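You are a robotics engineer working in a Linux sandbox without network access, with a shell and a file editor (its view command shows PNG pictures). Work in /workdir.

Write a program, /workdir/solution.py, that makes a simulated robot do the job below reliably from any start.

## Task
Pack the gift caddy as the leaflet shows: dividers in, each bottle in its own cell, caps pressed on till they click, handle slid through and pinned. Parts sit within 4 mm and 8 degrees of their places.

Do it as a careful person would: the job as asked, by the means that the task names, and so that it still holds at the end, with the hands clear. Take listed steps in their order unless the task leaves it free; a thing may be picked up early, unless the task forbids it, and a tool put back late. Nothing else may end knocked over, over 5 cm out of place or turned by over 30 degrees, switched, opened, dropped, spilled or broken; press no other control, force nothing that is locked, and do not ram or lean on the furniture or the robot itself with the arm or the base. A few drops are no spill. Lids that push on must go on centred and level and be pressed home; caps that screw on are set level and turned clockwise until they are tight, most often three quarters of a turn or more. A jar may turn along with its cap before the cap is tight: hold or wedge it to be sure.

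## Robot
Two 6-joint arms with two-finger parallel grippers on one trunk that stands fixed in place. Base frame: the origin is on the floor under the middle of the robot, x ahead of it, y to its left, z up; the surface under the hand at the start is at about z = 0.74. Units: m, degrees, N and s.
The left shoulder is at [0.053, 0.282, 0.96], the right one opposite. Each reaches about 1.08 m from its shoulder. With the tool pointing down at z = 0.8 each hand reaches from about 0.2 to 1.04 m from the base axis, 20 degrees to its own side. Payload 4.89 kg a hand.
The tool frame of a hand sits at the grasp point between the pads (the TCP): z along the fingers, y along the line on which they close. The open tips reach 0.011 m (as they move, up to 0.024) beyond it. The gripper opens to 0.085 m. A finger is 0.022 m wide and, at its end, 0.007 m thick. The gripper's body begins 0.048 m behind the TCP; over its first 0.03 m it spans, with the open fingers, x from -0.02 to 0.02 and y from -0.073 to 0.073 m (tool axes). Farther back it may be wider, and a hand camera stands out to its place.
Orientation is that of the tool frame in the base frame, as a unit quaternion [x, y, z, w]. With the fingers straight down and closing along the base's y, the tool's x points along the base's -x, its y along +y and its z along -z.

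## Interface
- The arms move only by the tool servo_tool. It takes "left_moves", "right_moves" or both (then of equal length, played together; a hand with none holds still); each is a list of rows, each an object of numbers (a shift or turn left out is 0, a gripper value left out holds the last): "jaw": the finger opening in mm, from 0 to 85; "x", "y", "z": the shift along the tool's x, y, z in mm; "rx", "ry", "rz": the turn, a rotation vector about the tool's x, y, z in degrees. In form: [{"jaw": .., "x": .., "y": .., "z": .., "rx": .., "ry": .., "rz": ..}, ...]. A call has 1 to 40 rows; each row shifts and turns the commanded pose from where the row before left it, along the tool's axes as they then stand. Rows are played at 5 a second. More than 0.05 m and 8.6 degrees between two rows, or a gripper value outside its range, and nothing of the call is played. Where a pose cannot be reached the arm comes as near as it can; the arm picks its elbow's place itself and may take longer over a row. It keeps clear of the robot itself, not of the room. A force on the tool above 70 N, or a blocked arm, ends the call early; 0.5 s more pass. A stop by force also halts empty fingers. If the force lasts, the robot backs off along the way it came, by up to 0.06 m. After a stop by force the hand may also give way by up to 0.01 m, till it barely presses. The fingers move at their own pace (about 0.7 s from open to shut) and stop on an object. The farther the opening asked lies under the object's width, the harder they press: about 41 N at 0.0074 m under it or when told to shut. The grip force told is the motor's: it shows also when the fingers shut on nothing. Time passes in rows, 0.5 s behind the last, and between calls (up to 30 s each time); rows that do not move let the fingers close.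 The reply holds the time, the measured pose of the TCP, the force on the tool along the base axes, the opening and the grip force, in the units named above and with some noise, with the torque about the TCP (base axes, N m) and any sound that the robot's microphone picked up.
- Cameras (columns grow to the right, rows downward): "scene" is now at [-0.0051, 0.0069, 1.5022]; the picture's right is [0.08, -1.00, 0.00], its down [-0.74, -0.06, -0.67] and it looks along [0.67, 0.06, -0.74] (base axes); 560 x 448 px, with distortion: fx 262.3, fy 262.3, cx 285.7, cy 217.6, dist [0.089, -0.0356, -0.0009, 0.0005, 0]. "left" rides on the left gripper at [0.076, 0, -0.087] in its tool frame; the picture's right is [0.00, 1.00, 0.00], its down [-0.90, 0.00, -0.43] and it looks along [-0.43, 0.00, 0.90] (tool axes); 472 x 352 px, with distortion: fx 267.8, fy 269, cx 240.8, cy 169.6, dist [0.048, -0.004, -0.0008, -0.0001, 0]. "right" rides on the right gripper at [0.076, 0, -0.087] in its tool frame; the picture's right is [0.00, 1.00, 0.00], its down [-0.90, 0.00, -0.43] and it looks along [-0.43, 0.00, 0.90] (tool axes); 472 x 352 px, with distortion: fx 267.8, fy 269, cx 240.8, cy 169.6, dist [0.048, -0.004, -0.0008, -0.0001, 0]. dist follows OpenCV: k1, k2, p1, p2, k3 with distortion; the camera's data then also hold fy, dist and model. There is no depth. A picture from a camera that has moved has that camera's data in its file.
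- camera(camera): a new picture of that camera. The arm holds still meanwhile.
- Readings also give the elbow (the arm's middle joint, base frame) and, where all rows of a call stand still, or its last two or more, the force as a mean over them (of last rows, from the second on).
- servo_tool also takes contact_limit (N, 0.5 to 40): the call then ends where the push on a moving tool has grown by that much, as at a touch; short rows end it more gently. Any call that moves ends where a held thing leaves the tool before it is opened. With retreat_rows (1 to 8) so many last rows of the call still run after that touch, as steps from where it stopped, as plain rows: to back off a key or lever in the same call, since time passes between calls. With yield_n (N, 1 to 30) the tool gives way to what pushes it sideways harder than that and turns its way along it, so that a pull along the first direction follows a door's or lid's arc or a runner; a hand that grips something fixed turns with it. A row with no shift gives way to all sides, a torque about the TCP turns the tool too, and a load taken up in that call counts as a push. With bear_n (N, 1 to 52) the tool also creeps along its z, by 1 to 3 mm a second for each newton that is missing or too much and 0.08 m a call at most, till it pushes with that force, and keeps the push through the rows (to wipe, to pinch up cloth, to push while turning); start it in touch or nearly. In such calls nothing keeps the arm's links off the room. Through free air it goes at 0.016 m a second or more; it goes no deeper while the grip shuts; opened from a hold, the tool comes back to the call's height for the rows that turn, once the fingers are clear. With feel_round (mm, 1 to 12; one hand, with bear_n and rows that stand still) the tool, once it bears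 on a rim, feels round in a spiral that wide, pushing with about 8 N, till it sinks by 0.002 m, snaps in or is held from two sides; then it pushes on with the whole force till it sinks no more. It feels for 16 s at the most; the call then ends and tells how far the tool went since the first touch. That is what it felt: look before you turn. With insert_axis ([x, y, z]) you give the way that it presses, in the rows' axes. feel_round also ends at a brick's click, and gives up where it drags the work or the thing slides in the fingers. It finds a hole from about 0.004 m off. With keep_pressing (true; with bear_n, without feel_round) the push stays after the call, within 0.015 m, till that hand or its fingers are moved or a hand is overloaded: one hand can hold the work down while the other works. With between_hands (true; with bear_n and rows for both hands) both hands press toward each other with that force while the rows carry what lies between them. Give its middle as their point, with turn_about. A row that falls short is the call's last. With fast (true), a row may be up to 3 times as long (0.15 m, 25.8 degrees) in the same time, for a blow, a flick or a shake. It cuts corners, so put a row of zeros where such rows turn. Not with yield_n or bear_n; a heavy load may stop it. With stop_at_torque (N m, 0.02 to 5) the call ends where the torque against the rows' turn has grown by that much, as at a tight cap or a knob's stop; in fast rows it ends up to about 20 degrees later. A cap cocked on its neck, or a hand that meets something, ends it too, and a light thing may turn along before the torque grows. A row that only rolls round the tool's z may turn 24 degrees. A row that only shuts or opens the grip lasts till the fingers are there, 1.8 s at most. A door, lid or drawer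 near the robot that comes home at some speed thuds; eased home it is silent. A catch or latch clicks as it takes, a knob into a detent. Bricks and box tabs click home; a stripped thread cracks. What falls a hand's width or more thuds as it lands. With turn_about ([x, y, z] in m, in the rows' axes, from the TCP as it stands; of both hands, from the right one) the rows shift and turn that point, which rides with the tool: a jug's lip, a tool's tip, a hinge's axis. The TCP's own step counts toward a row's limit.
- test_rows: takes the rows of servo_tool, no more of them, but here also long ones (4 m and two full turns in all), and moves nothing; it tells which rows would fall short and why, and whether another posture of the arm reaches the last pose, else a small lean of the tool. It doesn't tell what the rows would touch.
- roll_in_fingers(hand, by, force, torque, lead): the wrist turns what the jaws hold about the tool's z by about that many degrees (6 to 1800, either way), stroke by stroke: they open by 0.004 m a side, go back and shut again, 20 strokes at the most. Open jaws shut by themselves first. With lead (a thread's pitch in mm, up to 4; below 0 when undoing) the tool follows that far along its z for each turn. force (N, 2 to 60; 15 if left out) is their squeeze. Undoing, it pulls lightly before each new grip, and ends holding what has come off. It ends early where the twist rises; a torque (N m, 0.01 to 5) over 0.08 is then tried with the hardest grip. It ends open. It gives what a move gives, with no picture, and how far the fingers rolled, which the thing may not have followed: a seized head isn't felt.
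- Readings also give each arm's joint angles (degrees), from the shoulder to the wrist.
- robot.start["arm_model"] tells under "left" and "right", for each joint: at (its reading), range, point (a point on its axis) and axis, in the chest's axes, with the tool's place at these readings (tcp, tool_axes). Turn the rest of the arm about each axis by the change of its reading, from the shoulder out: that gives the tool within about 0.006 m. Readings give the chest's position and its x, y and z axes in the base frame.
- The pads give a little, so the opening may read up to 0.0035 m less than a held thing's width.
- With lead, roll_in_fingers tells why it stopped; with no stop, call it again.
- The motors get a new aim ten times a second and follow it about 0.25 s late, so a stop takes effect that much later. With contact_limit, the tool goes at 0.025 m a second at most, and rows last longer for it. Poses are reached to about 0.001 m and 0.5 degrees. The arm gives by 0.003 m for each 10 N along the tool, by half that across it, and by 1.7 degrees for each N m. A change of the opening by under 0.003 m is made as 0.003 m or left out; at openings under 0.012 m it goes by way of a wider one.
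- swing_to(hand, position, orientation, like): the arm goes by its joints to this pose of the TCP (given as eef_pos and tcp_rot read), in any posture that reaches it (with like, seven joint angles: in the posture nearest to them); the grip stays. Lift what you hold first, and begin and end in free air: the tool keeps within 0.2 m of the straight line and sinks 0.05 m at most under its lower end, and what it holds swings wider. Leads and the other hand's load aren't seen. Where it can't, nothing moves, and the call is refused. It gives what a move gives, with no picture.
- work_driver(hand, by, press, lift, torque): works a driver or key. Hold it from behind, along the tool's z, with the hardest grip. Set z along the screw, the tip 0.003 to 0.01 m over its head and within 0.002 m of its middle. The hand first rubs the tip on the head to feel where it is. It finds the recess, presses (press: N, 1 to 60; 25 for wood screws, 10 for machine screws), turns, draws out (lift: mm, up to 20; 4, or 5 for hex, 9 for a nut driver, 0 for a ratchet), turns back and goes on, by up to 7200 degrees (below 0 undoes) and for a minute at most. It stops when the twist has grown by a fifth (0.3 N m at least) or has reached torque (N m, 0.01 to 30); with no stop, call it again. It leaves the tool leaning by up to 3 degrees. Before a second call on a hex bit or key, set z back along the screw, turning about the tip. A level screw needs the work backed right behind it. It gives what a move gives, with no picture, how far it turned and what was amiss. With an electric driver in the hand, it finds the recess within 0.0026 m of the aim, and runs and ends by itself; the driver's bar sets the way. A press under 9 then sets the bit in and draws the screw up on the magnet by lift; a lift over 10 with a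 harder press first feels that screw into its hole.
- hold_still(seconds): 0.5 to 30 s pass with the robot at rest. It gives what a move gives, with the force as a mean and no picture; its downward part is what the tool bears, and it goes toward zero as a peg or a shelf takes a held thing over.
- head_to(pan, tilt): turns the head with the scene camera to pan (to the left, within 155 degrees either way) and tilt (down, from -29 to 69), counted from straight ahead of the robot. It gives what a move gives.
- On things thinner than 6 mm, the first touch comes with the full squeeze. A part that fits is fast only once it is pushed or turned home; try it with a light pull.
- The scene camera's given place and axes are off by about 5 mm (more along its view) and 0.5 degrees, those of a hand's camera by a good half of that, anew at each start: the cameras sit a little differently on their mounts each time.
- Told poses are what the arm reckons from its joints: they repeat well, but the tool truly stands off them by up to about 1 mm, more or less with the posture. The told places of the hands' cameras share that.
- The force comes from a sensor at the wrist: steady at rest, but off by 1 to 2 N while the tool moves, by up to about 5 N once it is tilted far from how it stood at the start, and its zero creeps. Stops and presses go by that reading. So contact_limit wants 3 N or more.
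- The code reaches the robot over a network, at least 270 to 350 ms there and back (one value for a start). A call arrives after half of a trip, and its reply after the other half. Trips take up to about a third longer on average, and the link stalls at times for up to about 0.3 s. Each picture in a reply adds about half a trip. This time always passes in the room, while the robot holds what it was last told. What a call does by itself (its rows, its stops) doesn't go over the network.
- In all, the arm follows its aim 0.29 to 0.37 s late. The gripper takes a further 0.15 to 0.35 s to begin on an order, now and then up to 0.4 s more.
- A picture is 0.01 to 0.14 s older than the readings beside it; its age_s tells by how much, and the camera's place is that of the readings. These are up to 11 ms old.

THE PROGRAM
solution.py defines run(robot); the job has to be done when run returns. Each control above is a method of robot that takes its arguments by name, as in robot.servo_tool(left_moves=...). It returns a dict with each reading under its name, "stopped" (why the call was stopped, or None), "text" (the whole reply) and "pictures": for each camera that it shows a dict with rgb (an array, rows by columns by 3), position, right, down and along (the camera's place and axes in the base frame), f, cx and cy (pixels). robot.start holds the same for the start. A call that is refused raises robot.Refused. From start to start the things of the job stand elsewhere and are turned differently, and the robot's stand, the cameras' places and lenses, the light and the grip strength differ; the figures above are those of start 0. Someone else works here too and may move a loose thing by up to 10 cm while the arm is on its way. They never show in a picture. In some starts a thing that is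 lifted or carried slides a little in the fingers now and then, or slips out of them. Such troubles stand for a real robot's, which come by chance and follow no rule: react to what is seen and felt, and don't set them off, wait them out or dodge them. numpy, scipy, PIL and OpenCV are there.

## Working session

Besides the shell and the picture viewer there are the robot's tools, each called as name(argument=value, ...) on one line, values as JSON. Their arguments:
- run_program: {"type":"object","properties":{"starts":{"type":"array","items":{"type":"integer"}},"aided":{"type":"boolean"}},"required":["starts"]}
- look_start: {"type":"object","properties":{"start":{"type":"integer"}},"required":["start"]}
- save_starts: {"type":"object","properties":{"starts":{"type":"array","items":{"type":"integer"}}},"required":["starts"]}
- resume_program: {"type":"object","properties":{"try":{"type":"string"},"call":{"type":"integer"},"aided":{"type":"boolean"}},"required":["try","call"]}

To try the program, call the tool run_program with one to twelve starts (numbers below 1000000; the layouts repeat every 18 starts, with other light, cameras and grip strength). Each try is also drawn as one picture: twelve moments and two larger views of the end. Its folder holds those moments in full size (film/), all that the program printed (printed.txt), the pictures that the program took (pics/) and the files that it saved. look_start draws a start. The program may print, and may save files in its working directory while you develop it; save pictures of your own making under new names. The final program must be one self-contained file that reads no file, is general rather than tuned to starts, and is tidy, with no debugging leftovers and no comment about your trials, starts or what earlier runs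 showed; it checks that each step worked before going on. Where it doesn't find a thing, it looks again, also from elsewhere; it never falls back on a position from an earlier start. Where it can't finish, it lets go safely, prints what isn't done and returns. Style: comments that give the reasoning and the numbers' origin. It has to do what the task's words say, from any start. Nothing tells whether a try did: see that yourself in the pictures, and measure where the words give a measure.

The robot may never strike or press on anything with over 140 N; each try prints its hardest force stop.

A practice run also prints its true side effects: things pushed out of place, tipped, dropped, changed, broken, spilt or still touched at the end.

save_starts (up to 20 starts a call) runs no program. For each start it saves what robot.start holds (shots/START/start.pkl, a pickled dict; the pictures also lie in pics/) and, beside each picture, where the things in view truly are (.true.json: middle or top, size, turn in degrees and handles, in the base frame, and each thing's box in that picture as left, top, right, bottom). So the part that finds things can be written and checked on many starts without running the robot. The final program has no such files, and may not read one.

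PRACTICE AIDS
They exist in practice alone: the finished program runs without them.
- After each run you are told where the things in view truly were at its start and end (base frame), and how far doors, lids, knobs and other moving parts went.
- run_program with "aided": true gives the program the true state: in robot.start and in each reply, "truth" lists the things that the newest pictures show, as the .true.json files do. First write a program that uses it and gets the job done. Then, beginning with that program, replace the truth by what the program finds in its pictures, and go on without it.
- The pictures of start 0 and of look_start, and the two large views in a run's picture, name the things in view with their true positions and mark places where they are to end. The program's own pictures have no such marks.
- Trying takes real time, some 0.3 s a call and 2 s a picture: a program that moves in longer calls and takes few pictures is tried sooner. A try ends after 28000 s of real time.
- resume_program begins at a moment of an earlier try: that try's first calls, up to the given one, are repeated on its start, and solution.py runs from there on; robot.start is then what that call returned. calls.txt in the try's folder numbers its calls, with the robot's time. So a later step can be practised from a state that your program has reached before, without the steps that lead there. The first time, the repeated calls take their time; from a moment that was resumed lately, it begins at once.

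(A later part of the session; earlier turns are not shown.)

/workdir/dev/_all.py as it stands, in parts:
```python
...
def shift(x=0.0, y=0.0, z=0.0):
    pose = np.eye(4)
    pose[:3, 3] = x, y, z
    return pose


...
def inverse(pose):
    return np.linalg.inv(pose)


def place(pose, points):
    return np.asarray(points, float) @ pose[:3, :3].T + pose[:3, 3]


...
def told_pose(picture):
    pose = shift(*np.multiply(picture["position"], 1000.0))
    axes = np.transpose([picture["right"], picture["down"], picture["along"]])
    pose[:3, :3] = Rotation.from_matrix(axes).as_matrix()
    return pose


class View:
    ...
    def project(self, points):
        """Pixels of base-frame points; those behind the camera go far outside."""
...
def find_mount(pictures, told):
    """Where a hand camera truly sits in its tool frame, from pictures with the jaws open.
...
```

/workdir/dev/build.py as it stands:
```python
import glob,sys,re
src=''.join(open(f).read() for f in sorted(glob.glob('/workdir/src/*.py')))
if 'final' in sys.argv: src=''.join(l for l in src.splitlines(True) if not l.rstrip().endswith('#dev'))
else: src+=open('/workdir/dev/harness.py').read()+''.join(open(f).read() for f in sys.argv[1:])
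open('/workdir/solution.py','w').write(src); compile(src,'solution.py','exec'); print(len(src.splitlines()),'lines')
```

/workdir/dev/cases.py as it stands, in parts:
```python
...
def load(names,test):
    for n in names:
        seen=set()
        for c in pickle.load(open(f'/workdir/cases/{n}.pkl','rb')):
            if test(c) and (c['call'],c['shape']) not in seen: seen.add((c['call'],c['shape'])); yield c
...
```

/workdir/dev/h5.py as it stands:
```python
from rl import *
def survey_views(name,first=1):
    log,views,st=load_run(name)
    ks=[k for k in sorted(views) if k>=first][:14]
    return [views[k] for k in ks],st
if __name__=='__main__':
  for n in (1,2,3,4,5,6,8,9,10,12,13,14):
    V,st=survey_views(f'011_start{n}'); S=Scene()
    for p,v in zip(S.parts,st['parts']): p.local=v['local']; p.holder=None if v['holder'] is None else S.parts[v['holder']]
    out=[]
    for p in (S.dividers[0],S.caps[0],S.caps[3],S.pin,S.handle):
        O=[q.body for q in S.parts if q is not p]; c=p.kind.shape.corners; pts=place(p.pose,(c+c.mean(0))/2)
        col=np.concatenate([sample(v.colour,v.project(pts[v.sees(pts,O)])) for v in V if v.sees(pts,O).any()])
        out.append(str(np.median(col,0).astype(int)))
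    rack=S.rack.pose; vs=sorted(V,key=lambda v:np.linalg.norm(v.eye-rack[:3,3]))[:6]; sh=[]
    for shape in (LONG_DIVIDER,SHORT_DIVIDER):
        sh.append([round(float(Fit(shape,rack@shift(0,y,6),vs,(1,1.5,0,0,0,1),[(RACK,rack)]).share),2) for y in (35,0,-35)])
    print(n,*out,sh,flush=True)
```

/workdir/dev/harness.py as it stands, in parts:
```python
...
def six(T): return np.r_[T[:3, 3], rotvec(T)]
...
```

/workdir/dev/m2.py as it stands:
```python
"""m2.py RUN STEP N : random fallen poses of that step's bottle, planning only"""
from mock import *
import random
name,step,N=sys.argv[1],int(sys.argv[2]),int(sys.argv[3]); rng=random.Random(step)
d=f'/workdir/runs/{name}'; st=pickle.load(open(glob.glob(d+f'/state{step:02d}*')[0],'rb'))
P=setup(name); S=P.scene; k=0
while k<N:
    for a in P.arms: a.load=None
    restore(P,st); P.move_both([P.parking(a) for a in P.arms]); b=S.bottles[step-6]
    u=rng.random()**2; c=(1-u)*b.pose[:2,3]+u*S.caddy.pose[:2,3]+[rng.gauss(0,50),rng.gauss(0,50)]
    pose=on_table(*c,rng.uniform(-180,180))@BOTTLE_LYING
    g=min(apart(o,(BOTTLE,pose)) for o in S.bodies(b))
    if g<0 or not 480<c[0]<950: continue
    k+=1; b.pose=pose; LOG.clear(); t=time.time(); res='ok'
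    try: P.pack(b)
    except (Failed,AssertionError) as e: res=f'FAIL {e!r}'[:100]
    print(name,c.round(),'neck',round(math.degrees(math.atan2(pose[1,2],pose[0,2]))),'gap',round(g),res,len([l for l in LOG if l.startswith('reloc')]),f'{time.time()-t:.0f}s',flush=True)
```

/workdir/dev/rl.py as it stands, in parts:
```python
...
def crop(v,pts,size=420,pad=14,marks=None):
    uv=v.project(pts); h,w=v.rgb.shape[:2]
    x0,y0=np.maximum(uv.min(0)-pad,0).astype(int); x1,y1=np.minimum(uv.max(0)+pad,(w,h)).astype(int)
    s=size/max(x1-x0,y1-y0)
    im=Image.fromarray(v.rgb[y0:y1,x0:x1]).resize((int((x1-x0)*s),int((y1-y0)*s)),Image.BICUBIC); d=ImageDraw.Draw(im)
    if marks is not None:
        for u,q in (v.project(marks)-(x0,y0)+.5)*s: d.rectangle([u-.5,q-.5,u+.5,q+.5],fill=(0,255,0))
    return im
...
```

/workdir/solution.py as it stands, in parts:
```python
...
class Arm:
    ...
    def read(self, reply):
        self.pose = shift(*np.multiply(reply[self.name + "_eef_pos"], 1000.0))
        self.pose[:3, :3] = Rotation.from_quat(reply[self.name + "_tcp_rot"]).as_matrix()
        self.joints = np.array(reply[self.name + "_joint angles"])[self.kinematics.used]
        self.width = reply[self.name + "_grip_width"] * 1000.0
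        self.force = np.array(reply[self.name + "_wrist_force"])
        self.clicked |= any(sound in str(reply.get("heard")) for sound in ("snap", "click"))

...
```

```bash
cd /workdir && sed -n 212,218p runs/019_start65/calls.txt | cut -c1-120; python3 dev/resume.py 019_start65 11 call=213 lost=10; python3 - <<'EOF'
s=open('/workdir/solution.py').read()
print(s[-420:])
EOF
```

```text
212 511.8 s servo_tool
213 513.7 s servo_tool
214 514.0 s camera
215 514.5 s camera
216 515.0 s camera
217 518.2 s servo_tool
218 520.9 s servo_tool
2118 lines
resume 019_start65 call 213
8aBPT70+CBuTf4+3NUR/6O/uX7r++v7p/w8tb01k")))
    robot.start=dict(start,**{k:v for k,v in last.items()}); DEV['log'][0]=('start',dict(base=213),robot.start); DEV['calls']=213
    packer=Packer(robot); restore(packer,state)
    DEV['step']=11-1
    for i in [10]: packer.scene.parts[i].put(None,None); packer.scene.parts[i].tried=True
    for step in packer.steps()[11:]:
        checkpoint(packer); packer.persist(step)
```

resume_program(try="019_start65", call=213)

```text
start 65: the program ran to its end; ended at 1137 s after 257 calls; force stops 0; side effects: none; picture: runs/021_start65/film.png
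truly, at the start (base frame, m): gift caddy middle [0.83, 0.193, 0.825], turned -91.0 degrees; long divider middle [0.668, 0.309, 0.771], turned -124.0 degrees; short divider middle [0.639, 0.328, 0.771], turned -124.0 degrees; short divider middle [0.61, 0.348, 0.771], turned -124.0 degrees; purple soy miniature middle [0.641, -0.064, 0.802], turned 164.0 degrees; red chilli oil miniature middle [0.722, -0.219, 0.802], turned 135.0 degrees; yellow sesame oil miniature middle [0.71, 0.169, 0.802], turned 22.0 degrees; blue vinegar miniature middle [0.911, -0.174, 0.802], turned -172.0 degrees; green pepper oil miniature middle [0.638, 0.113, 0.802], turned 170.0 degrees; white rice wine miniature middle [0.712, -0.142, 0.802], turned 174.0 degrees; caddy handle middle [0.852, 0.471, 0.748], turned 84.0 degrees; handle pin middle [0.697, 0.012, 0.749], turned -58.0 degrees; gift cap middle [0.534, -0.074, 0.75], turned 3.0 degrees; gift cap middle [0.505, 0.087, 0.75], turned -68.0 degrees; gift cap middle [0.828, -0.211, 0.75], turned -51.0 degrees; gift cap middle [0.636, -0.208, 0.75], turned 52.0 degrees
truly, at the end (base frame, m): gift caddy middle [0.551, -0.209, 0.825], turned -91.0 degrees; short divider middle [0.551, -0.232, 0.773], turned -1.0 degrees; short divider middle [0.552, -0.186, 0.773], turned -1.0 degrees; purple soy miniature middle [0.529, -0.163, 0.81], turned 57.0 degrees; red chilli oil miniature middle [0.529, -0.208, 0.81], turned -92.0 degrees; yellow sesame oil miniature middle [0.527, -0.255, 0.81], turned 157.0 degrees; blue vinegar miniature middle [0.576, -0.163, 0.81], turned -69.0 degrees; green pepper oil miniature middle [0.574, -0.211, 0.81], turned 79.0 degrees; white rice wine miniature middle [0.574, -0.255, 0.81], turned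 -112.0 degrees; caddy handle middle [0.552, -0.207, 0.891], turned -91.0 degrees; handle pin middle [0.55, -0.293, 0.903], turned 100.0 degrees; gift cap middle [0.529, -0.163, 0.865], turned -177.0 degrees; gift cap middle [0.576, -0.163, 0.865], turned 32.0 degrees; gift cap middle [0.574, -0.211, 0.865], turned -113.0 degrees; gift cap middle [0.529, -0.208, 0.865], turned 21.0 degrees; gift cap middle [0.574, -0.255, 0.865], turned 19.0 degrees
Setback: the yellow bottle is not to be seen.
```

```bash
cd /workdir; grep -v "travel\|spot" runs/021_start65/log.txt | awk '/survey: missing/{f=1} f{print} /=== step 12/{exit}' | cut -c1-150; awk '/=== step 18/{f=1} f{print} /=== step 19/{exit}' runs/021_start65/log.txt | grep "end\|stop\|seated"| cut -c1-150
```

```text
[239 547s] survey: missing []
[239 547s] plan yellow bottle 2.0 None
[239 547s] relocate yellow bottle [776.4 192.4] -48 left
[241 579s]     fit45 yellow bottle 0.86/269 moved [-0.   0.2 -0.4  0.2  0.   0. ] spread [0.1 0.1 0.  0.  0.  0.1]
[244 586s]   grasp [-0.4  0.1 -0.  -0.1  0.1  0. ] w 39.2 [ 0.2 -0.5  0.2]
[247 594s]     fit46 yellow bottle 0.81/222 moved [-0.4 -0.  -0.4 -0.1 -0.  -0. ] spread [0.1 0.1 0.1 0.1 0.1 0.1]
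[247 594s]     fit47 yellow bottle 0.83/227 moved [ 4.2 -0.2 -0.7 -0.2 -1.2 -0. ] spread [0.1 0.1 0.1 0.3 0.1 0.1]
[247 594s]     hold vs grip [ 0.1  0.   0.4 -0.  -0.   0.1]
[248 598s]    stop left stopped in row 14 (left hand): the force on the tool changed by as much as  [-0.3 -0.2 -1.6]
[248 598s]   down [-0.4 -0.5 -0.1 -0.  -0.  -0.1] [-0.3 -0.2 -1.6]
[251 602s]     fit48 yellow bottle 0.85/264 moved [ 0.  -0.9 -0.3 -0.3 -0.  -0. ] spread [0.1 0.1 0.  0.  0.  0.1]
[251 602s] plan yellow bottle 2.0 None
[251 602s] plan yellow bottle 8.9 left
[251 602s] relocate yellow bottle [775. 195.] 60 left
[253 606s]     fit49 yellow bottle 0.88/246 moved [ 0.  -0.   0.2  0.1  0.   0. ] spread [0.1 0.1 0.  0.  0.  0.1]
[256 613s]   grasp [ 0.4  0.1  0.6 -0.  -0.1  0.4] w 39.2 [ 1.4 -0.9  2.1]
[259 620s]     fit50 yellow bottle 0.36/73 moved [-0.4  0.2  0.1 -0.1 -0.1  0. ] spread [0.2 0.1 0.2 0.1 0.1 0.1]
[259 620s]     fit51 yellow bottle 0.86/177 moved [-3.2  0.1  1.9  0.1  0.2  0. ] spread [0.3 0.1 0.3 0.2 0.1 0.2]
[259 620s]     hold vs grip [ 0.8 -0.   2.3 -0.   0.2 -0. ]
[260 625s]    stop left stopped in row 14 (left hand): the force on the tool changed by as much as  [-2.  -0.6  1.2]
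[260 625s]   down [-0.6  0.5 -0.   0.2  0.2 -0.2] [-2.  -0.6  1.2]
[263 628s]     fit52 yellow bottle 0.94/235 moved [-0.2  0.2  0.   0.   0.   0. ] spread [0.1 0.1 0.  0.  0.  0. ]
[263 628s] plan yellow bottle 8.9 left
[265 634s]     fit53 yellow bottle 0.96/281 moved [ 0.1  0.1  0.   0.   0.  -0. ] spread [0.1 0.1 0.  0.  0.  0. ]
[268 640s]   grasp [-0.1  0.1 -0.3  0.3 -0.3  0. ] w 17.9 [ 0.1 -0.8  0.4]
[271 647s]     fit54 caddy 0.97/252 moved [-0.4 -0.2 -0.6 -0.   0.   0.2] spread [0.4 0.2 0.6 0.1 0.2 0.1]
[271 647s]     fit55 yellow bottle 0.95/228 moved [-1.   0.1 -0.5  0.   0.1 -0. ] spread [0.2 0.1 0.2 0.1 0.1 0.1]
[271 647s]     fit56 yellow bottle 0.93/227 moved [-1.   0.1  2.   0.   0.2 -0. ] spread [0.4 0.1 0.6 0.1 0.2 0.3]
[271 647s]     hold vs grip [ 0.9  0.   0.8 -0.   0.1  0. ]
[271 647s]   off [ -7.7   0.5 180.1   0.    0.   -0.5]
[274 654s]     fit57 caddy 0.99/113 moved [ 0.2 -0.2  0.3 -0.2 -0.1 -0.1] spread [0.6 0.3 0.5 0.2 0.3 0.1]
[274 654s]     fit58 yellow bottle 0.89/217 moved [ 0.1  0.  -0.1  0.  -0.1 -0. ] spread [0.2 0.1 0.2 0.1 0.1 0.1]
[274 654s]     fit59 yellow bottle 0.90/217 moved [ 0.2  0.   3.  -0.  -0.2 -0. ] spread [0.4 0.1 0.6 0.1 0.2 0.3]
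[274 654s]     hold vs grip [ 1.   0.   0.9 -0.   0.   0. ]
[274 654s]   off [-0.5  0.5 56.2  0.2 -0.   0.1]
[275 661s]   end [ 0.4 -1.3  1.8 -0.3  0.   0.1] [-1.3  0.6  5.5]
[278 666s]     fit60 caddy 0.99/184 moved [ 0.5 -0.1  0.   0.1 -0.1 -0. ] spread [0.6 0.2 0.8 0.1 0.2 0.1]
[278 666s]     fit61 yellow bottle 0.86/204 moved [-0.3 -0.9  1.6 -0.  -0.   0. ] spread [0.4 0.1 1.  0.  0.  0. ]
[278 666s]     fit62 yellow bottle 0.86/205 moved [-0.6 -0.9 -5.4 -0.  -0.   0. ] spread [0.5 0.1 1.1 0.  0.  0. ]
[278 666s]   seated yellow bottle [-0.3 -0.9  1.6  0.  -0.   0. ]
[278 666s] === step 12
[431 1041s]   end [-39.2   0.8   0.4   0.    0.1   0. ] [-4.7  1.4  1.3]
[432 1046s]    stop left stopped in row 22 (left hand): the force on the tool changed by as much as  [-2.1  0.2  0.8]
[432 1046s]   end [-0.7  1.1  1.3  0.  -0.3  0.3] [-2.1  0.2  0.8]
[436 1050s]   seated handle [-1.   0.1 -0.1  0.   0.   0. ]
```

```bash
cd /workdir && python3 dev/build.py && rm -rf src_022 && cp -r src src_022
```

```text
2108 lines
```

run_program(starts=[68,69,70,71,72,73,74,75,76,77,78,79])

```text
start 68: the program ran to its end; ended at 906 s after 373 calls; force stops 0; side effects: none; picture: runs/022_start68/film.png
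truly, at the start (base frame, m): gift caddy middle [0.621, 0.186, 0.825], turned 176.0 degrees; long divider middle [0.628, 0.394, 0.771], turned -93.0 degrees; short divider middle [0.593, 0.395, 0.771], turned -93.0 degrees; short divider middle [0.558, 0.397, 0.771], turned -93.0 degrees; purple soy miniature middle [0.762, 0.088, 0.802], turned 159.0 degrees; red chilli oil miniature middle [0.781, -0.256, 0.802], turned 61.0 degrees; yellow sesame oil miniature middle [0.603, -0.043, 0.802], turned 145.0 degrees; blue vinegar miniature middle [0.837, 0.004, 0.802], turned -8.0 degrees; green pepper oil miniature middle [0.529, 0.025, 0.802], turned 21.0 degrees; white rice wine miniature middle [0.739, -0.332, 0.802], turned 39.0 degrees; caddy handle middle [0.765, 0.488, 0.748], turned 77.0 degrees; handle pin middle [0.757, 0.181, 0.749], turned 137.0 degrees; gift cap middle [0.7, 0.085, 0.75], turned 33.0 degrees; gift cap middle [0.822, -0.052, 0.75], turned -116.0 degrees; gift cap middle [0.642, -0.146, 0.75], turned 84.0 degrees; gift cap middle [0.685, -0.242, 0.75], turned -33.0 degrees
truly, at the end (base frame, m): gift caddy middle [0.613, 0.149, 0.825], turned -119.0 degrees; purple soy miniature middle [0.615, 0.202, 0.81], turned -156.0 degrees; red chilli oil miniature middle [0.594, 0.16, 0.81], turned -17.0 degrees; yellow sesame oil miniature middle [0.569, 0.12, 0.81], turned 41.0 degrees; blue vinegar miniature middle [0.656, 0.179, 0.81], turned 69.0 degrees; green pepper oil miniature middle [0.634, 0.139, 0.81], turned 67.0 degrees; white rice wine miniature middle [0.612, 0.098, 0.81], turned 86.0 degrees; caddy handle middle [0.613, 0.151, 0.891], turned -119.0 degrees; handle pin middle [0.572, 0.076, 0.903], turned 151.0 degrees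; gift cap middle [0.569, 0.12, 0.865], turned 170.0 degrees; gift cap middle [0.615, 0.202, 0.865], turned -56.0 degrees; gift cap middle [0.594, 0.16, 0.865], turned 57.0 degrees; gift cap middle [0.634, 0.139, 0.865], turned -15.0 degrees; gift cap middle [0.612, 0.098, 0.865], turned -120.0 degrees; gift cap middle [0.656, 0.179, 0.865], turned -178.0 degrees; divider holder middle [0.593, 0.395, 0.75], turned -93.0 degrees
The caddy is packed.

start 69: the program ran to its end; ended at 174 s after 150 calls; force stops 0; side effects: none; picture: runs/022_start69/film.png
truly, at the start (base frame, m): gift caddy middle [0.659, 0.079, 0.825], turned -95.0 degrees; long divider middle [0.554, 0.325, 0.771], turned -106.0 degrees; short divider middle [0.52, 0.334, 0.771], turned -106.0 degrees; short divider middle [0.487, 0.344, 0.771], turned -106.0 degrees; purple soy miniature middle [0.554, 0.07, 0.802], turned 23.0 degrees; red chilli oil miniature middle [0.622, -0.152, 0.802], turned -169.0 degrees; yellow sesame oil miniature middle [0.508, -0.318, 0.802], turned 153.0 degrees; blue vinegar miniature middle [0.588, -0.085, 0.802], turned 16.0 degrees; green pepper oil miniature middle [0.797, 0.092, 0.802], turned 52.0 degrees; white rice wine miniature middle [0.845, -0.317, 0.802], turned -4.0 degrees; caddy handle middle [0.721, 0.229, 0.748], turned -1.0 degrees; handle pin middle [0.655, 0.325, 0.749], turned -93.0 degrees; gift cap middle [0.468, 0.127, 0.75], turned 128.0 degrees; gift cap middle [0.749, -0.183, 0.75], turned 37.0 degrees; gift cap middle [0.634, -0.323, 0.75], turned 169.0 degrees; gift cap middle [0.467, -0.233, 0.75], turned 70.0 degrees
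truly, at the end (base frame, m): gift caddy middle [0.659, 0.079, 0.825], turned -95.0 degrees; long divider middle [0.554, 0.325, 0.771], turned -106.0 degrees; short divider middle [0.52, 0.334, 0.771], turned -106.0 degrees; short divider middle [0.487, 0.344, 0.771], turned -106.0 degrees; purple soy miniature middle [0.554, 0.07, 0.802], turned 23.0 degrees; red chilli oil miniature middle [0.622, -0.152, 0.802], turned -169.0 degrees; yellow sesame oil miniature middle [0.508, -0.318, 0.802], turned 153.0 degrees; blue vinegar miniature middle [0.588, -0.085, 0.802], turned 16.0 degrees; green pepper oil miniature middle [0.797, 0.092, 0.802], turned 52.0 degrees; white rice wine miniature middle [0.845, -0.317, 0.802], turned -4.0 degrees; caddy handle middle [0.721, 0.229, 0.748], turned -1.0 degrees; handle pin middle [0.655, 0.325, 0.749], turned -93.0 degrees; gift cap middle [0.468, 0.127, 0.75], turned 128.0 degrees; gift cap middle [0.749, -0.183, 0.75], turned 37.0 degrees; gift cap middle [0.634, -0.323, 0.75], turned 169.0 degrees; gift cap middle [0.467, -0.233, 0.75], turned 70.0 degrees
Setback: a hand camera does not see its own fingers.
Setback: a hand camera does not see its own fingers.
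Setback: a hand camera does not see its own fingers.
Setback: a hand camera does not see its own fingers.
Setback: a hand camera does not see its own fingers.
Setback: a hand camera does not see its own fingers.
Giving up, as a step failed 6 times.
Not packed: long divider, short divider, short divider, blue bottle, green bottle, white bottle, purple bottle, red bottle, yellow bottle, cap, cap, cap, cap, cap, cap, handle, pin.

start 70: the program ran to its end; ended at 904 s after 372 calls; force stops 0; side effects: none; picture: runs/022_start70/film.png
truly, at the start (base frame, m): gift caddy middle [0.812, 0.118, 0.825], turned -136.0 degrees; long divider middle [0.734, 0.406, 0.771], turned -93.0 degrees; short divider middle [0.699, 0.407, 0.771], turned -93.0 degrees; short divider middle [0.664, 0.409, 0.771], turned -93.0 degrees; purple soy miniature middle [0.718, -0.128, 0.802], turned -148.0 degrees; red chilli oil miniature middle [0.795, -0.303, 0.802], turned -50.0 degrees; yellow sesame oil miniature middle [0.83, -0.071, 0.802], turned 153.0 degrees; blue vinegar miniature middle [0.689, -0.267, 0.802], turned -165.0 degrees; green pepper oil miniature middle [0.852, -0.159, 0.802], turned -54.0 degrees; white rice wine miniature middle [0.641, -0.137, 0.802], turned -17.0 degrees; caddy handle middle [0.881, 0.461, 0.748], turned 133.0 degrees; handle pin middle [0.722, 0.257, 0.749], turned 59.0 degrees; gift cap middle [0.963, -0.108, 0.75], turned 71.0 degrees; gift cap middle [0.874, -0.351, 0.75], turned -47.0 degrees; gift cap middle [0.738, -0.025, 0.75], turned 174.0 degrees; gift cap middle [0.62, -0.214, 0.75], turned -40.0 degrees
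truly, at the end (base frame, m): gift caddy middle [0.658, 0.104, 0.825], turned -89.0 degrees; short divider middle [0.657, 0.127, 0.773], turned 1.0 degrees; purple soy miniature middle [0.633, 0.151, 0.81], turned -72.0 degrees; red chilli oil miniature middle [0.636, 0.103, 0.81], turned -95.0 degrees; yellow sesame oil miniature middle [0.636, 0.058, 0.81], turned -102.0 degrees; blue vinegar miniature middle [0.68, 0.149, 0.81], turned -59.0 degrees; green pepper oil miniature middle [0.683, 0.103, 0.81], turned -144.0 degrees; white rice wine miniature middle [0.683, 0.059, 0.81], turned 58.0 degrees; caddy handle middle [0.657, 0.106, 0.891], turned -89.0 degrees; handle pin middle [0.659, 0.021, 0.903], turned -179.0 degrees; gift cap middle [0.68, 0.149, 0.865], turned 132.0 degrees; gift cap middle [0.683, 0.059, 0.865], turned -15.0 degrees; gift cap middle [0.633, 0.151, 0.865], turned 174.0 degrees; gift cap middle [0.636, 0.103, 0.865], turned -84.0 degrees; gift cap middle [0.683, 0.103, 0.865], turned -47.0 degrees; gift cap middle [0.636, 0.058, 0.865], turned -17.0 degrees
The caddy is packed.

start 71: the program ran to its end; ended at 983 s after 404 calls; force stops 0; side effects: none; picture: runs/022_start71/film.png
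truly, at the start (base frame, m): gift caddy middle [0.607, 0.22, 0.825], turned -60.0 degrees; long divider middle [0.685, 0.46, 0.771], turned -90.0 degrees; short divider middle [0.65, 0.46, 0.771], turned -90.0 degrees; short divider middle [0.615, 0.46, 0.771], turned -90.0 degrees; purple soy miniature middle [0.819, 0.116, 0.802], turned -80.0 degrees; red chilli oil miniature middle [0.83, -0.194, 0.802], turned 129.0 degrees; yellow sesame oil miniature middle [0.735, 0.034, 0.802], turned -121.0 degrees; blue vinegar miniature middle [0.818, -0.305, 0.802], turned -153.0 degrees; green pepper oil miniature middle [0.669, 0.005, 0.802], turned -178.0 degrees; white rice wine miniature middle [0.846, -0.075, 0.802], turned 133.0 degrees; caddy handle middle [0.919, 0.285, 0.748], turned -127.0 degrees; handle pin middle [0.565, 0.443, 0.749], turned 161.0 degrees; gift cap middle [0.836, 0.062, 0.75], turned -10.0 degrees; gift cap middle [0.596, -0.027, 0.75], turned -151.0 degrees; gift cap middle [0.623, -0.239, 0.75], turned -28.0 degrees; gift cap middle [0.649, 0.067, 0.75], turned -33.0 degrees
truly, at the end (base frame, m): gift caddy middle [0.607, 0.221, 0.825], turned -59.0 degrees; short divider middle [0.594, 0.24, 0.773], turned -149.0 degrees; purple soy miniature middle [0.561, 0.249, 0.81], turned -154.0 degrees; red chilli oil miniature middle [0.588, 0.209, 0.81], turned 115.0 degrees; yellow sesame oil miniature middle [0.61, 0.17, 0.81], turned -165.0 degrees; blue vinegar miniature middle [0.604, 0.273, 0.81], turned 178.0 degrees; green pepper oil miniature middle [0.627, 0.233, 0.81], turned 93.0 degrees; white rice wine miniature middle [0.65, 0.194, 0.81], turned 119.0 degrees; caddy handle middle [0.606, 0.222, 0.891], turned -59.0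 degrees; handle pin middle [0.65, 0.15, 0.903], turned -124.0 degrees; gift cap middle [0.627, 0.233, 0.865], turned 110.0 degrees; gift cap middle [0.65, 0.194, 0.865], turned -51.0 degrees; gift cap middle [0.61, 0.17, 0.865], turned 92.0 degrees; gift cap middle [0.561, 0.249, 0.865], turned -77.0 degrees; gift cap middle [0.604, 0.273, 0.865], turned 35.0 degrees; gift cap middle [0.588, 0.209, 0.865], turned -93.0 degrees
Setback: the pin is not where it was.
The caddy is packed.

start 72: the program ran to its end; ended at 997 s after 414 calls; force stops 0; side effects: none; picture: runs/022_start72/film.png
truly, at the start (base frame, m): gift caddy middle [0.805, 0.104, 0.825], turned 179.0 degrees; long divider middle [0.625, 0.432, 0.771], turned -91.0 degrees; short divider middle [0.59, 0.433, 0.771], turned -91.0 degrees; short divider middle [0.555, 0.434, 0.771], turned -91.0 degrees; purple soy miniature middle [0.541, -0.069, 0.802], turned 170.0 degrees; red chilli oil miniature middle [0.618, -0.166, 0.802], turned -137.0 degrees; yellow sesame oil miniature middle [0.731, 0.011, 0.802], turned 165.0 degrees; blue vinegar miniature middle [0.627, -0.237, 0.802], turned -30.0 degrees; green pepper oil miniature middle [0.804, 0.227, 0.802], turned -35.0 degrees; white rice wine miniature middle [0.821, -0.098, 0.802], turned -57.0 degrees; caddy handle middle [0.76, 0.487, 0.748], turned 148.0 degrees; handle pin middle [0.776, 0.348, 0.749], turned -5.0 degrees; gift cap middle [0.729, -0.102, 0.75], turned 22.0 degrees; gift cap middle [0.623, 0.161, 0.75], turned -115.0 degrees; gift cap middle [0.6, 0.071, 0.75], turned -154.0 degrees; gift cap middle [0.651, -0.002, 0.75], turned -7.0 degrees
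truly, at the end (base frame, m): gift caddy middle [0.521, 0.137, 0.825], turned -89.0 degrees; purple soy miniature middle [0.499, 0.182, 0.81], turned 66.0 degrees; red chilli oil miniature middle [0.499, 0.137, 0.81], turned -93.0 degrees; yellow sesame oil miniature middle [0.498, 0.091, 0.81], turned 91.0 degrees; blue vinegar miniature middle [0.545, 0.182, 0.81], turned 73.0 degrees; green pepper oil miniature middle [0.544, 0.137, 0.81], turned -125.0 degrees; white rice wine miniature middle [0.545, 0.092, 0.81], turned 19.0 degrees; caddy handle middle [0.521, 0.139, 0.891], turned -89.0 degrees; handle pin middle [0.522, 0.054, 0.903], turned -179.0 degrees; gift cap middle [0.498, 0.091, 0.865], turned 143.0 degrees; gift cap middle [0.544, 0.137, 0.865], turned 6.0 degrees; gift cap middle [0.545, 0.092, 0.865], turned -63.0 degrees; gift cap middle [0.499, 0.137, 0.865], turned 40.0 degrees; gift cap middle [0.545, 0.182, 0.865], turned 118.0 degrees; gift cap middle [0.499, 0.182, 0.865], turned 88.0 degrees; divider holder middle [0.591, 0.433, 0.75], turned -92.0 degrees
Setback: the caddy is not where it was.
The caddy is packed.

start 73: the program ran to its end; ended at 1061 s after 452 calls; force stops 0; side effects: none; picture: runs/022_start73/film.png
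truly, at the start (base frame, m): gift caddy middle [0.879, -0.045, 0.825], turned 167.0 degrees; long divider middle [0.7, 0.488, 0.771], turned -85.0 degrees; short divider middle [0.665, 0.485, 0.771], turned -85.0 degrees; short divider middle [0.63, 0.482, 0.771], turned -85.0 degrees; purple soy miniature middle [0.907, 0.133, 0.802], turned -71.0 degrees; red chilli oil miniature middle [0.896, -0.259, 0.802], turned 67.0 degrees; yellow sesame oil miniature middle [0.617, -0.119, 0.802], turned -125.0 degrees; blue vinegar miniature middle [0.659, 0.12, 0.802], turned -28.0 degrees; green pepper oil miniature middle [1.032, -0.142, 0.802], turned -118.0 degrees; white rice wine miniature middle [0.871, 0.207, 0.802], turned 48.0 degrees; caddy handle middle [0.915, 0.562, 0.748], turned 115.0 degrees; handle pin middle [0.55, 0.497, 0.749], turned 154.0 degrees; gift cap middle [0.699, 0.229, 0.75], turned -154.0 degrees; gift cap middle [0.734, -0.154, 0.75], turned 95.0 degrees; gift cap middle [0.718, 0.014, 0.75], turned -97.0 degrees; gift cap middle [0.76, -0.293, 0.75], turned 32.0 degrees
truly, at the end (base frame, m): gift caddy middle [0.58, 0.182, 0.825], turned -89.0 degrees; purple soy miniature middle [0.556, 0.228, 0.81], turned 95.0 degrees; red chilli oil miniature middle [0.557, 0.183, 0.81], turned 114.0 degrees; yellow sesame oil miniature middle [0.558, 0.135, 0.81], turned 161.0 degrees; blue vinegar miniature middle [0.602, 0.229, 0.81], turned -103.0 degrees; green pepper oil miniature middle [0.603, 0.182, 0.81], turned -72.0 degrees; white rice wine miniature middle [0.605, 0.136, 0.81], turned -56.0 degrees; caddy handle middle [0.579, 0.183, 0.891], turned -89.0 degrees; handle pin middle [0.58, 0.098, 0.903], turned -29.0 degrees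; gift cap middle [0.558, 0.135, 0.865], turned -167.0 degrees; gift cap middle [0.603, 0.182, 0.865], turned 141.0 degrees; gift cap middle [0.556, 0.228, 0.865], turned 174.0 degrees; gift cap middle [0.557, 0.183, 0.865], turned 77.0 degrees; gift cap middle [0.605, 0.136, 0.865], turned 43.0 degrees; gift cap middle [0.602, 0.229, 0.865], turned 33.0 degrees; divider holder middle [0.666, 0.485, 0.75], turned -85.0 degrees
Setback: the pin slipped out of the fingers.
Setback: the pin slipped out of the fingers.
The caddy is packed.

start 74: the program ran to its end; ended at 743 s after 340 calls; force stops 0; side effects: none; picture: runs/022_start74/film.png
truly, at the start (base frame, m): gift caddy middle [0.536, 0.078, 0.825], turned 1.0 degrees; long divider middle [0.545, 0.299, 0.771], turned -101.0 degrees; short divider middle [0.511, 0.306, 0.771], turned -101.0 degrees; short divider middle [0.476, 0.312, 0.771], turned -101.0 degrees; purple soy miniature middle [0.485, -0.034, 0.802], turned -113.0 degrees; red chilli oil miniature middle [0.681, -0.103, 0.802], turned 46.0 degrees; yellow sesame oil miniature middle [0.806, 0.099, 0.802], turned -80.0 degrees; blue vinegar miniature middle [0.672, -0.343, 0.802], turned -136.0 degrees; green pepper oil miniature middle [0.774, -0.235, 0.802], turned -79.0 degrees; white rice wine miniature middle [0.594, -0.029, 0.802], turned -63.0 degrees; caddy handle middle [0.676, 0.263, 0.748], turned 55.0 degrees; handle pin middle [0.67, 0.073, 0.749], turned 50.0 degrees; gift cap middle [0.709, -0.039, 0.75], turned -117.0 degrees; gift cap middle [0.513, -0.127, 0.75], turned 13.0 degrees; gift cap middle [0.605, -0.186, 0.75], turned -85.0 degrees; gift cap middle [0.715, -0.28, 0.75], turned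 -167.0 degrees
truly, at the end (base frame, m): gift caddy middle [0.536, 0.09, 0.825], turned -165.0 degrees; short divider middle [0.558, 0.095, 0.773], turned -75.0 degrees; purple soy miniature middle [0.573, 0.125, 0.81], turned -113.0 degrees; red chilli oil miniature middle [0.531, 0.112, 0.81], turned 106.0 degrees; yellow sesame oil miniature middle [0.485, 0.1, 0.81], turned 131.0 degrees; blue vinegar miniature middle [0.587, 0.079, 0.81], turned -106.0 degrees; green pepper oil miniature middle [0.541, 0.065, 0.81], turned -64.0 degrees; white rice wine miniature middle [0.498, 0.054, 0.81], turned -63.0 degrees; caddy handle middle [0.676, 0.263, 0.748], turned 55.0 degrees; handle pin middle [0.67, 0.073, 0.749], turned 50.0 degrees; gift cap middle [0.709, -0.039, 0.75], turned -117.0 degrees; gift cap middle [0.513, -0.127, 0.75], turned 13.0 degrees; gift cap middle [0.605, -0.186, 0.75], turned -85.0 degrees; gift cap middle [0.715, -0.28, 0.75], turned -167.0 degrees; gift cap middle [0.703, -0.194, 0.75], turned 108.0 degrees; gift cap middle [0.563, -0.103, 0.753], turned -11.0 degrees
Setback: the cap slipped out of the fingers.
Setback: the cap is not where it was.
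Setback: the cap is not where it was.
Setback: the cap is not where it was.
Setback: the cap is not where it was.
Setback: the cap is not where it was.
Giving up, as a step failed 6 times.
Not packed: cap, cap, cap, cap, cap, cap, handle, pin.

start 75: the program ran to its end; ended at 990 s after 393 calls; force stops 0; side effects: none; picture: runs/022_start75/film.png
truly, at the start (base frame, m): gift caddy middle [0.747, 0.221, 0.825], turned -101.0 degrees; long divider middle [0.644, 0.481, 0.771], turned -78.0 degrees; short divider middle [0.61, 0.473, 0.771], turned -78.0 degrees; short divider middle [0.575, 0.466, 0.771], turned -78.0 degrees; purple soy miniature middle [0.617, 0.18, 0.802], turned 108.0 degrees; red chilli oil miniature middle [0.716, -0.115, 0.802], turned -83.0 degrees; yellow sesame oil miniature middle [0.914, -0.117, 0.802], turned -38.0 degrees; blue vinegar miniature middle [0.644, 0.05, 0.802], turned -172.0 degrees; green pepper oil miniature middle [0.598, -0.129, 0.802], turned 124.0 degrees; white rice wine miniature middle [0.542, 0.065, 0.802], turned -82.0 degrees; caddy handle middle [0.748, 0.516, 0.748], turned -103.0 degrees; handle pin middle [0.621, 0.29, 0.749], turned -94.0 degrees; gift cap middle [0.672, -0.187, 0.75], turned 140.0 degrees; gift cap middle [0.721, -0.199, 0.75], turned 61.0 degrees; gift cap middle [0.667, -0.242, 0.75], turned -19.0 degrees; gift cap middle [0.78, -0.02, 0.75], turned -129.0 degrees
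truly, at the end (base frame, m): gift caddy middle [0.627, -0.043, 0.825], turned -30.0 degrees; long divider middle [0.627, -0.043, 0.773], turned -30.0 degrees; short divider middle [0.607, -0.031, 0.773], turned -120.0 degrees; short divider middle [0.647, -0.055, 0.773], turned -120.0 degrees; purple soy miniature middle [0.575, -0.04, 0.81], turned -118.0 degrees; red chilli oil miniature middle [0.616, -0.063, 0.81], turned -69.0 degrees; yellow sesame oil miniature middle [0.655, -0.086, 0.81], turned -113.0 degrees; blue vinegar miniature middle [0.598, 0.0, 0.81], turned -7.0 degrees; green pepper oil miniature middle [0.639, -0.024, 0.81], turned 93.0 degrees; white rice wine miniature middle [0.68, -0.047, 0.81], turned -97.0 degrees; caddy handle middle [0.626, -0.042, 0.891], turned -30.0 degrees; handle pin middle [0.7, -0.085, 0.903], turned -119.0 degrees; gift cap middle [0.655, -0.086, 0.865], turned 6.0 degrees; gift cap middle [0.575, -0.04, 0.865], turned 31.0 degrees; gift cap middle [0.616, -0.063, 0.865], turned -64.0 degrees; gift cap middle [0.639, -0.024, 0.865], turned -84.0 degrees
The caddy is packed.

start 76: the program ran to its end; ended at 912 s after 376 calls; force stops 0; side effects: none; picture: runs/022_start76/film.png
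truly, at the start (base frame, m): gift caddy middle [0.718, 0.099, 0.825], turned -33.0 degrees; long divider middle [0.538, 0.318, 0.771], turned -96.0 degrees; short divider middle [0.503, 0.322, 0.771], turned -96.0 degrees; short divider middle [0.468, 0.326, 0.771], turned -96.0 degrees; purple soy miniature middle [0.62, -0.192, 0.802], turned 147.0 degrees; red chilli oil miniature middle [0.522, -0.283, 0.802], turned 54.0 degrees; yellow sesame oil miniature middle [0.512, 0.119, 0.802], turned 173.0 degrees; blue vinegar miniature middle [0.612, -0.337, 0.802], turned 177.0 degrees; green pepper oil miniature middle [0.693, -0.107, 0.802], turned 81.0 degrees; white rice wine miniature middle [0.556, -0.094, 0.802], turned 24.0 degrees; caddy handle middle [0.796, 0.435, 0.748], turned -109.0 degrees; handle pin middle [0.609, 0.241, 0.749], turned -16.0 degrees; gift cap middle [0.698, -0.318, 0.75], turned 110.0 degrees; gift cap middle [0.571, 0.004, 0.75], turned -96.0 degrees; gift cap middle [0.816, -0.18, 0.75], turned 137.0 degrees; gift cap middle [0.615, -0.103, 0.75], turned 83.0 degrees
truly, at the end (base frame, m): gift caddy middle [0.719, 0.101, 0.825], turned -32.0 degrees; purple soy miniature middle [0.667, 0.106, 0.81], turned -80.0 degrees; red chilli oil miniature middle [0.707, 0.082, 0.81], turned 67.0 degrees; yellow sesame oil miniature middle [0.746, 0.057, 0.81], turned 156.0 degrees; blue vinegar miniature middle [0.693, 0.146, 0.81], turned 40.0 degrees; green pepper oil miniature middle [0.732, 0.121, 0.81], turned -102.0 degrees; white rice wine miniature middle [0.77, 0.097, 0.81], turned -8.0 degrees; caddy handle middle [0.717, 0.102, 0.891], turned -32.0 degrees; handle pin middle [0.79, 0.057, 0.903], turned 107.0 degrees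; gift cap middle [0.732, 0.121, 0.865], turned 123.0 degrees; gift cap middle [0.77, 0.097, 0.865], turned 37.0 degrees; gift cap middle [0.707, 0.082, 0.865], turned 151.0 degrees; gift cap middle [0.693, 0.146, 0.865], turned 65.0 degrees; gift cap middle [0.746, 0.057, 0.865], turned -94.0 degrees; gift cap middle [0.667, 0.106, 0.865], turned -163.0 degrees; divider holder middle [0.503, 0.322, 0.75], turned -96.0 degrees
The caddy is packed.

start 77: the program ran to its end; ended at 895 s after 371 calls; force stops 0; side effects: none; picture: runs/022_start77/film.png
truly, at the start (base frame, m): gift caddy middle [0.55, 0.187, 0.825], turned -160.0 degrees; long divider middle [0.568, 0.438, 0.771], turned -106.0 degrees; short divider middle [0.534, 0.448, 0.771], turned -106.0 degrees; short divider middle [0.501, 0.457, 0.771], turned -106.0 degrees; purple soy miniature middle [0.741, -0.128, 0.802], turned -129.0 degrees; red chilli oil miniature middle [0.508, -0.097, 0.802], turned -71.0 degrees; yellow sesame oil miniature middle [0.816, 0.197, 0.802], turned 105.0 degrees; blue vinegar miniature middle [0.563, -0.287, 0.802], turned -156.0 degrees; green pepper oil miniature middle [0.751, 0.027, 0.802], turned -149.0 degrees; white rice wine miniature middle [0.734, 0.208, 0.802], turned 180.0 degrees; caddy handle middle [0.726, 0.418, 0.748], turned -60.0 degrees; handle pin middle [0.446, 0.499, 0.749], turned -22.0 degrees; gift cap middle [0.478, 0.302, 0.75], turned 100.0 degrees; gift cap middle [0.589, 0.065, 0.75], turned 147.0 degrees; gift cap middle [0.499, -0.024, 0.75], turned -59.0 degrees; gift cap middle [0.75, -0.206, 0.75], turned -89.0 degrees
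truly, at the end (base frame, m): gift caddy middle [0.548, 0.183, 0.825], turned -135.0 degrees; purple soy miniature middle [0.564, 0.231, 0.81], turned -98.0 degrees; red chilli oil miniature middle [0.532, 0.199, 0.81], turned -71.0 degrees; yellow sesame oil miniature middle [0.5, 0.168, 0.81], turned -15.0 degrees; blue vinegar miniature middle [0.598, 0.2, 0.81], turned -95.0 degrees; green pepper oil miniature middle [0.566, 0.166, 0.81], turned -104.0 degrees; white rice wine miniature middle [0.533, 0.134, 0.81], turned -150.0 degrees; caddy handle middle [0.55, 0.183, 0.891], turned -135.0 degrees; handle pin middle [0.49, 0.123, 0.903], turned -36.0 degrees; gift cap middle [0.532, 0.199, 0.865], turned 114.0 degrees; gift cap middle [0.598, 0.2, 0.865], turned 73.0 degrees; gift cap middle [0.564, 0.231, 0.865], turned 136.0 degrees; gift cap middle [0.5, 0.168, 0.865], turned 174.0 degrees; gift cap middle [0.566, 0.166, 0.865], turned 89.0 degrees; gift cap middle [0.533, 0.134, 0.865], turned 171.0 degrees; divider holder middle [0.534, 0.448, 0.75], turned -106.0 degrees
The caddy is packed.

start 78: the program ran to its end; ended at 894 s after 371 calls; force stops 0; side effects: none; picture: runs/022_start78/film.png
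truly, at the start (base frame, m): gift caddy middle [0.668, 0.062, 0.825], turned -15.0 degrees; long divider middle [0.679, 0.323, 0.771], turned -95.0 degrees; short divider middle [0.644, 0.327, 0.771], turned -95.0 degrees; short divider middle [0.609, 0.33, 0.771], turned -95.0 degrees; purple soy miniature middle [0.823, -0.133, 0.802], turned 125.0 degrees; red chilli oil miniature middle [0.548, -0.168, 0.802], turned 73.0 degrees; yellow sesame oil miniature middle [0.532, 0.039, 0.802], turned 135.0 degrees; blue vinegar miniature middle [0.809, -0.064, 0.802], turned 109.0 degrees; green pepper oil miniature middle [0.458, -0.097, 0.802], turned -92.0 degrees; white rice wine miniature middle [0.48, -0.266, 0.802], turned 92.0 degrees; caddy handle middle [0.777, 0.285, 0.748], turned -80.0 degrees; handle pin middle [0.814, 0.154, 0.749], turned 86.0 degrees; gift cap middle [0.479, 0.165, 0.75], turned -26.0 degrees; gift cap middle [0.451, -0.154, 0.75], turned 76.0 degrees; gift cap middle [0.691, -0.091, 0.75], turned 122.0 degrees; gift cap middle [0.554, 0.187, 0.75], turned -87.0 degrees
truly, at the end (base frame, m): gift caddy middle [0.668, 0.063, 0.825], turned -16.0 degrees; purple soy miniature middle [0.619, 0.052, 0.81], turned -85.0 degrees; red chilli oil miniature middle [0.663, 0.04, 0.81], turned -167.0 degrees; yellow sesame oil miniature middle [0.705, 0.028, 0.81], turned -45.0 degrees; blue vinegar miniature middle [0.629, 0.098, 0.81], turned 105.0 degrees; green pepper oil miniature middle [0.676, 0.085, 0.81], turned -108.0 degrees; white rice wine miniature middle [0.719, 0.072, 0.81], turned 62.0 degrees; caddy handle middle [0.667, 0.063, 0.891], turned -16.0 degrees; handle pin middle [0.749, 0.04, 0.903], turned 178.0 degrees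; gift cap middle [0.676, 0.085, 0.865], turned 109.0 degrees; gift cap middle [0.619, 0.052, 0.865], turned -118.0 degrees; gift cap middle [0.663, 0.04, 0.865], turned -116.0 degrees; gift cap middle [0.629, 0.098, 0.865], turned -160.0 degrees; gift cap middle [0.705, 0.028, 0.865], turned -164.0 degrees; gift cap middle [0.719, 0.072, 0.865], turned 158.0 degrees; divider holder middle [0.644, 0.327, 0.75], turned -96.0 degrees
The caddy is packed.

start 79: the program ran to its end; ended at 917 s after 377 calls; force stops 0; side effects: none; picture: runs/022_start79/film.png
truly, at the start (base frame, m): gift caddy middle [0.881, -0.169, 0.825], turned -11.0 degrees; long divider middle [0.657, 0.335, 0.771], turned -109.0 degrees; short divider middle [0.624, 0.346, 0.771], turned -109.0 degrees; short divider middle [0.591, 0.358, 0.771], turned -109.0 degrees; purple soy miniature middle [0.896, 0.053, 0.802], turned 22.0 degrees; red chilli oil miniature middle [0.825, -0.329, 0.802], turned 110.0 degrees; yellow sesame oil miniature middle [0.605, 0.105, 0.802], turned 171.0 degrees; blue vinegar miniature middle [0.555, -0.16, 0.802], turned 119.0 degrees; green pepper oil miniature middle [0.89, -0.059, 0.802], turned -150.0 degrees; white rice wine miniature middle [0.732, -0.226, 0.802], turned -63.0 degrees; caddy handle middle [0.788, 0.438, 0.748], turned -108.0 degrees; handle pin middle [0.903, 0.452, 0.749], turned 1.0 degrees; gift cap middle [0.603, 0.004, 0.75], turned 158.0 degrees; gift cap middle [0.763, 0.02, 0.75], turned 88.0 degrees; gift cap middle [0.621, 0.176, 0.75], turned -178.0 degrees; gift cap middle [0.716, 0.036, 0.75], turned 129.0 degrees
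truly, at the end (base frame, m): gift caddy middle [0.701, -0.06, 0.825], turned -15.0 degrees; short divider middle [0.679, -0.053, 0.773], turned 75.0 degrees; short divider middle [0.723, -0.066, 0.773], turned -105.0 degrees; purple soy miniature middle [0.651, -0.071, 0.81], turned 157.0 degrees; red chilli oil miniature middle [0.695, -0.081, 0.81], turned 140.0 degrees; yellow sesame oil miniature middle [0.739, -0.095, 0.81], turned -9.0 degrees; blue vinegar miniature middle [0.663, -0.026, 0.81], turned 119.0 degrees; green pepper oil miniature middle [0.708, -0.037, 0.81], turned -150.0 degrees; white rice wine miniature middle [0.752, -0.048, 0.81], turned -93.0 degrees; caddy handle middle [0.699, -0.059, 0.891], turned -16.0 degrees; handle pin middle [0.781, -0.081, 0.903], turned -29.0 degrees; gift cap middle [0.752, -0.048, 0.865], turned 173.0 degrees; gift cap middle [0.695, -0.081, 0.865], turned 44.0 degrees; gift cap middle [0.708, -0.037, 0.865], turned 32.0 degrees; gift cap middle [0.651, -0.071, 0.865], turned 20.0 degrees; gift cap middle [0.739, -0.095, 0.865], turned 55.0 degrees
The caddy is packed.
```

```bash
cd /workdir; cd dev; cat > h9.py <<'EOF'
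from h5 import *
import _all
n=sys.argv[1]; log=pickle.load(open(f'/workdir/runs/{n}/log.pkl','rb'))
F=_all.Fit; got=[]
class G(F):
    def __init__(s,*x,**k): F.__init__(s,*x,**k); got.append(s)
_all.Fit=G; rows=[]
for h in ('left','right'):
    st=log[0][2]; pics=[st['pictures'][h]]+[r['pictures'][h] for nm,kw,r in log[1:22] if nm=='camera' and kw['camera']==h]
    T=shift(*np.multiply(st[h+'_eef_pos'],1000)); T[:3,:3]=Rotation.from_quat(st[h+'_tcp_rot']).as_matrix()
    try: _all.find_mount(pics,inverse(T)@told_pose(pics[0]))
    except Exception as e: print(e)
    for f in got[-2:]: print(h,f.share,f.count,six(f.pose).round(2))
    o=f.outlines[0]; v=o.view; uv=v.project(place(f.pose,o.points)); s=2
    im=Image.fromarray(v.rgb.astype(np.uint8)).crop((0,150,472,352)).resize((472*s,202*s),Image.BICUBIC); d=ImageDraw.Draw(im)
    for (u,w),k in zip((uv-(0,150)+.5)*s,f.hits): d.rectangle([u-.5,w-.5,u+.5,w+.5],fill=(0,255,0) if k else (255,0,0))
    rows.append(im)
W=Image.new('RGB',(944,808)); W.paste(rows[0],(0,0)); W.paste(rows[1],(0,404)); W.save('/workdir/pics/a.png')
EOF
python3 h9.py 022_start69
```

```text
a hand camera does not see its own fingers
left 0.7904761904761904 166 [ 1.53 -0.03  7.08 -0.89  0.21  0.29]
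left 0.7952380952380952 167 [ 1.53 -0.01  7.03 -0.92  0.22  0.29]
right 1.0 210 [-1.41  0.92  1.27 -0.25  0.28  0.04]
right 1.0 210 [-1.41  0.92  1.28 -0.25  0.3   0.04]
```

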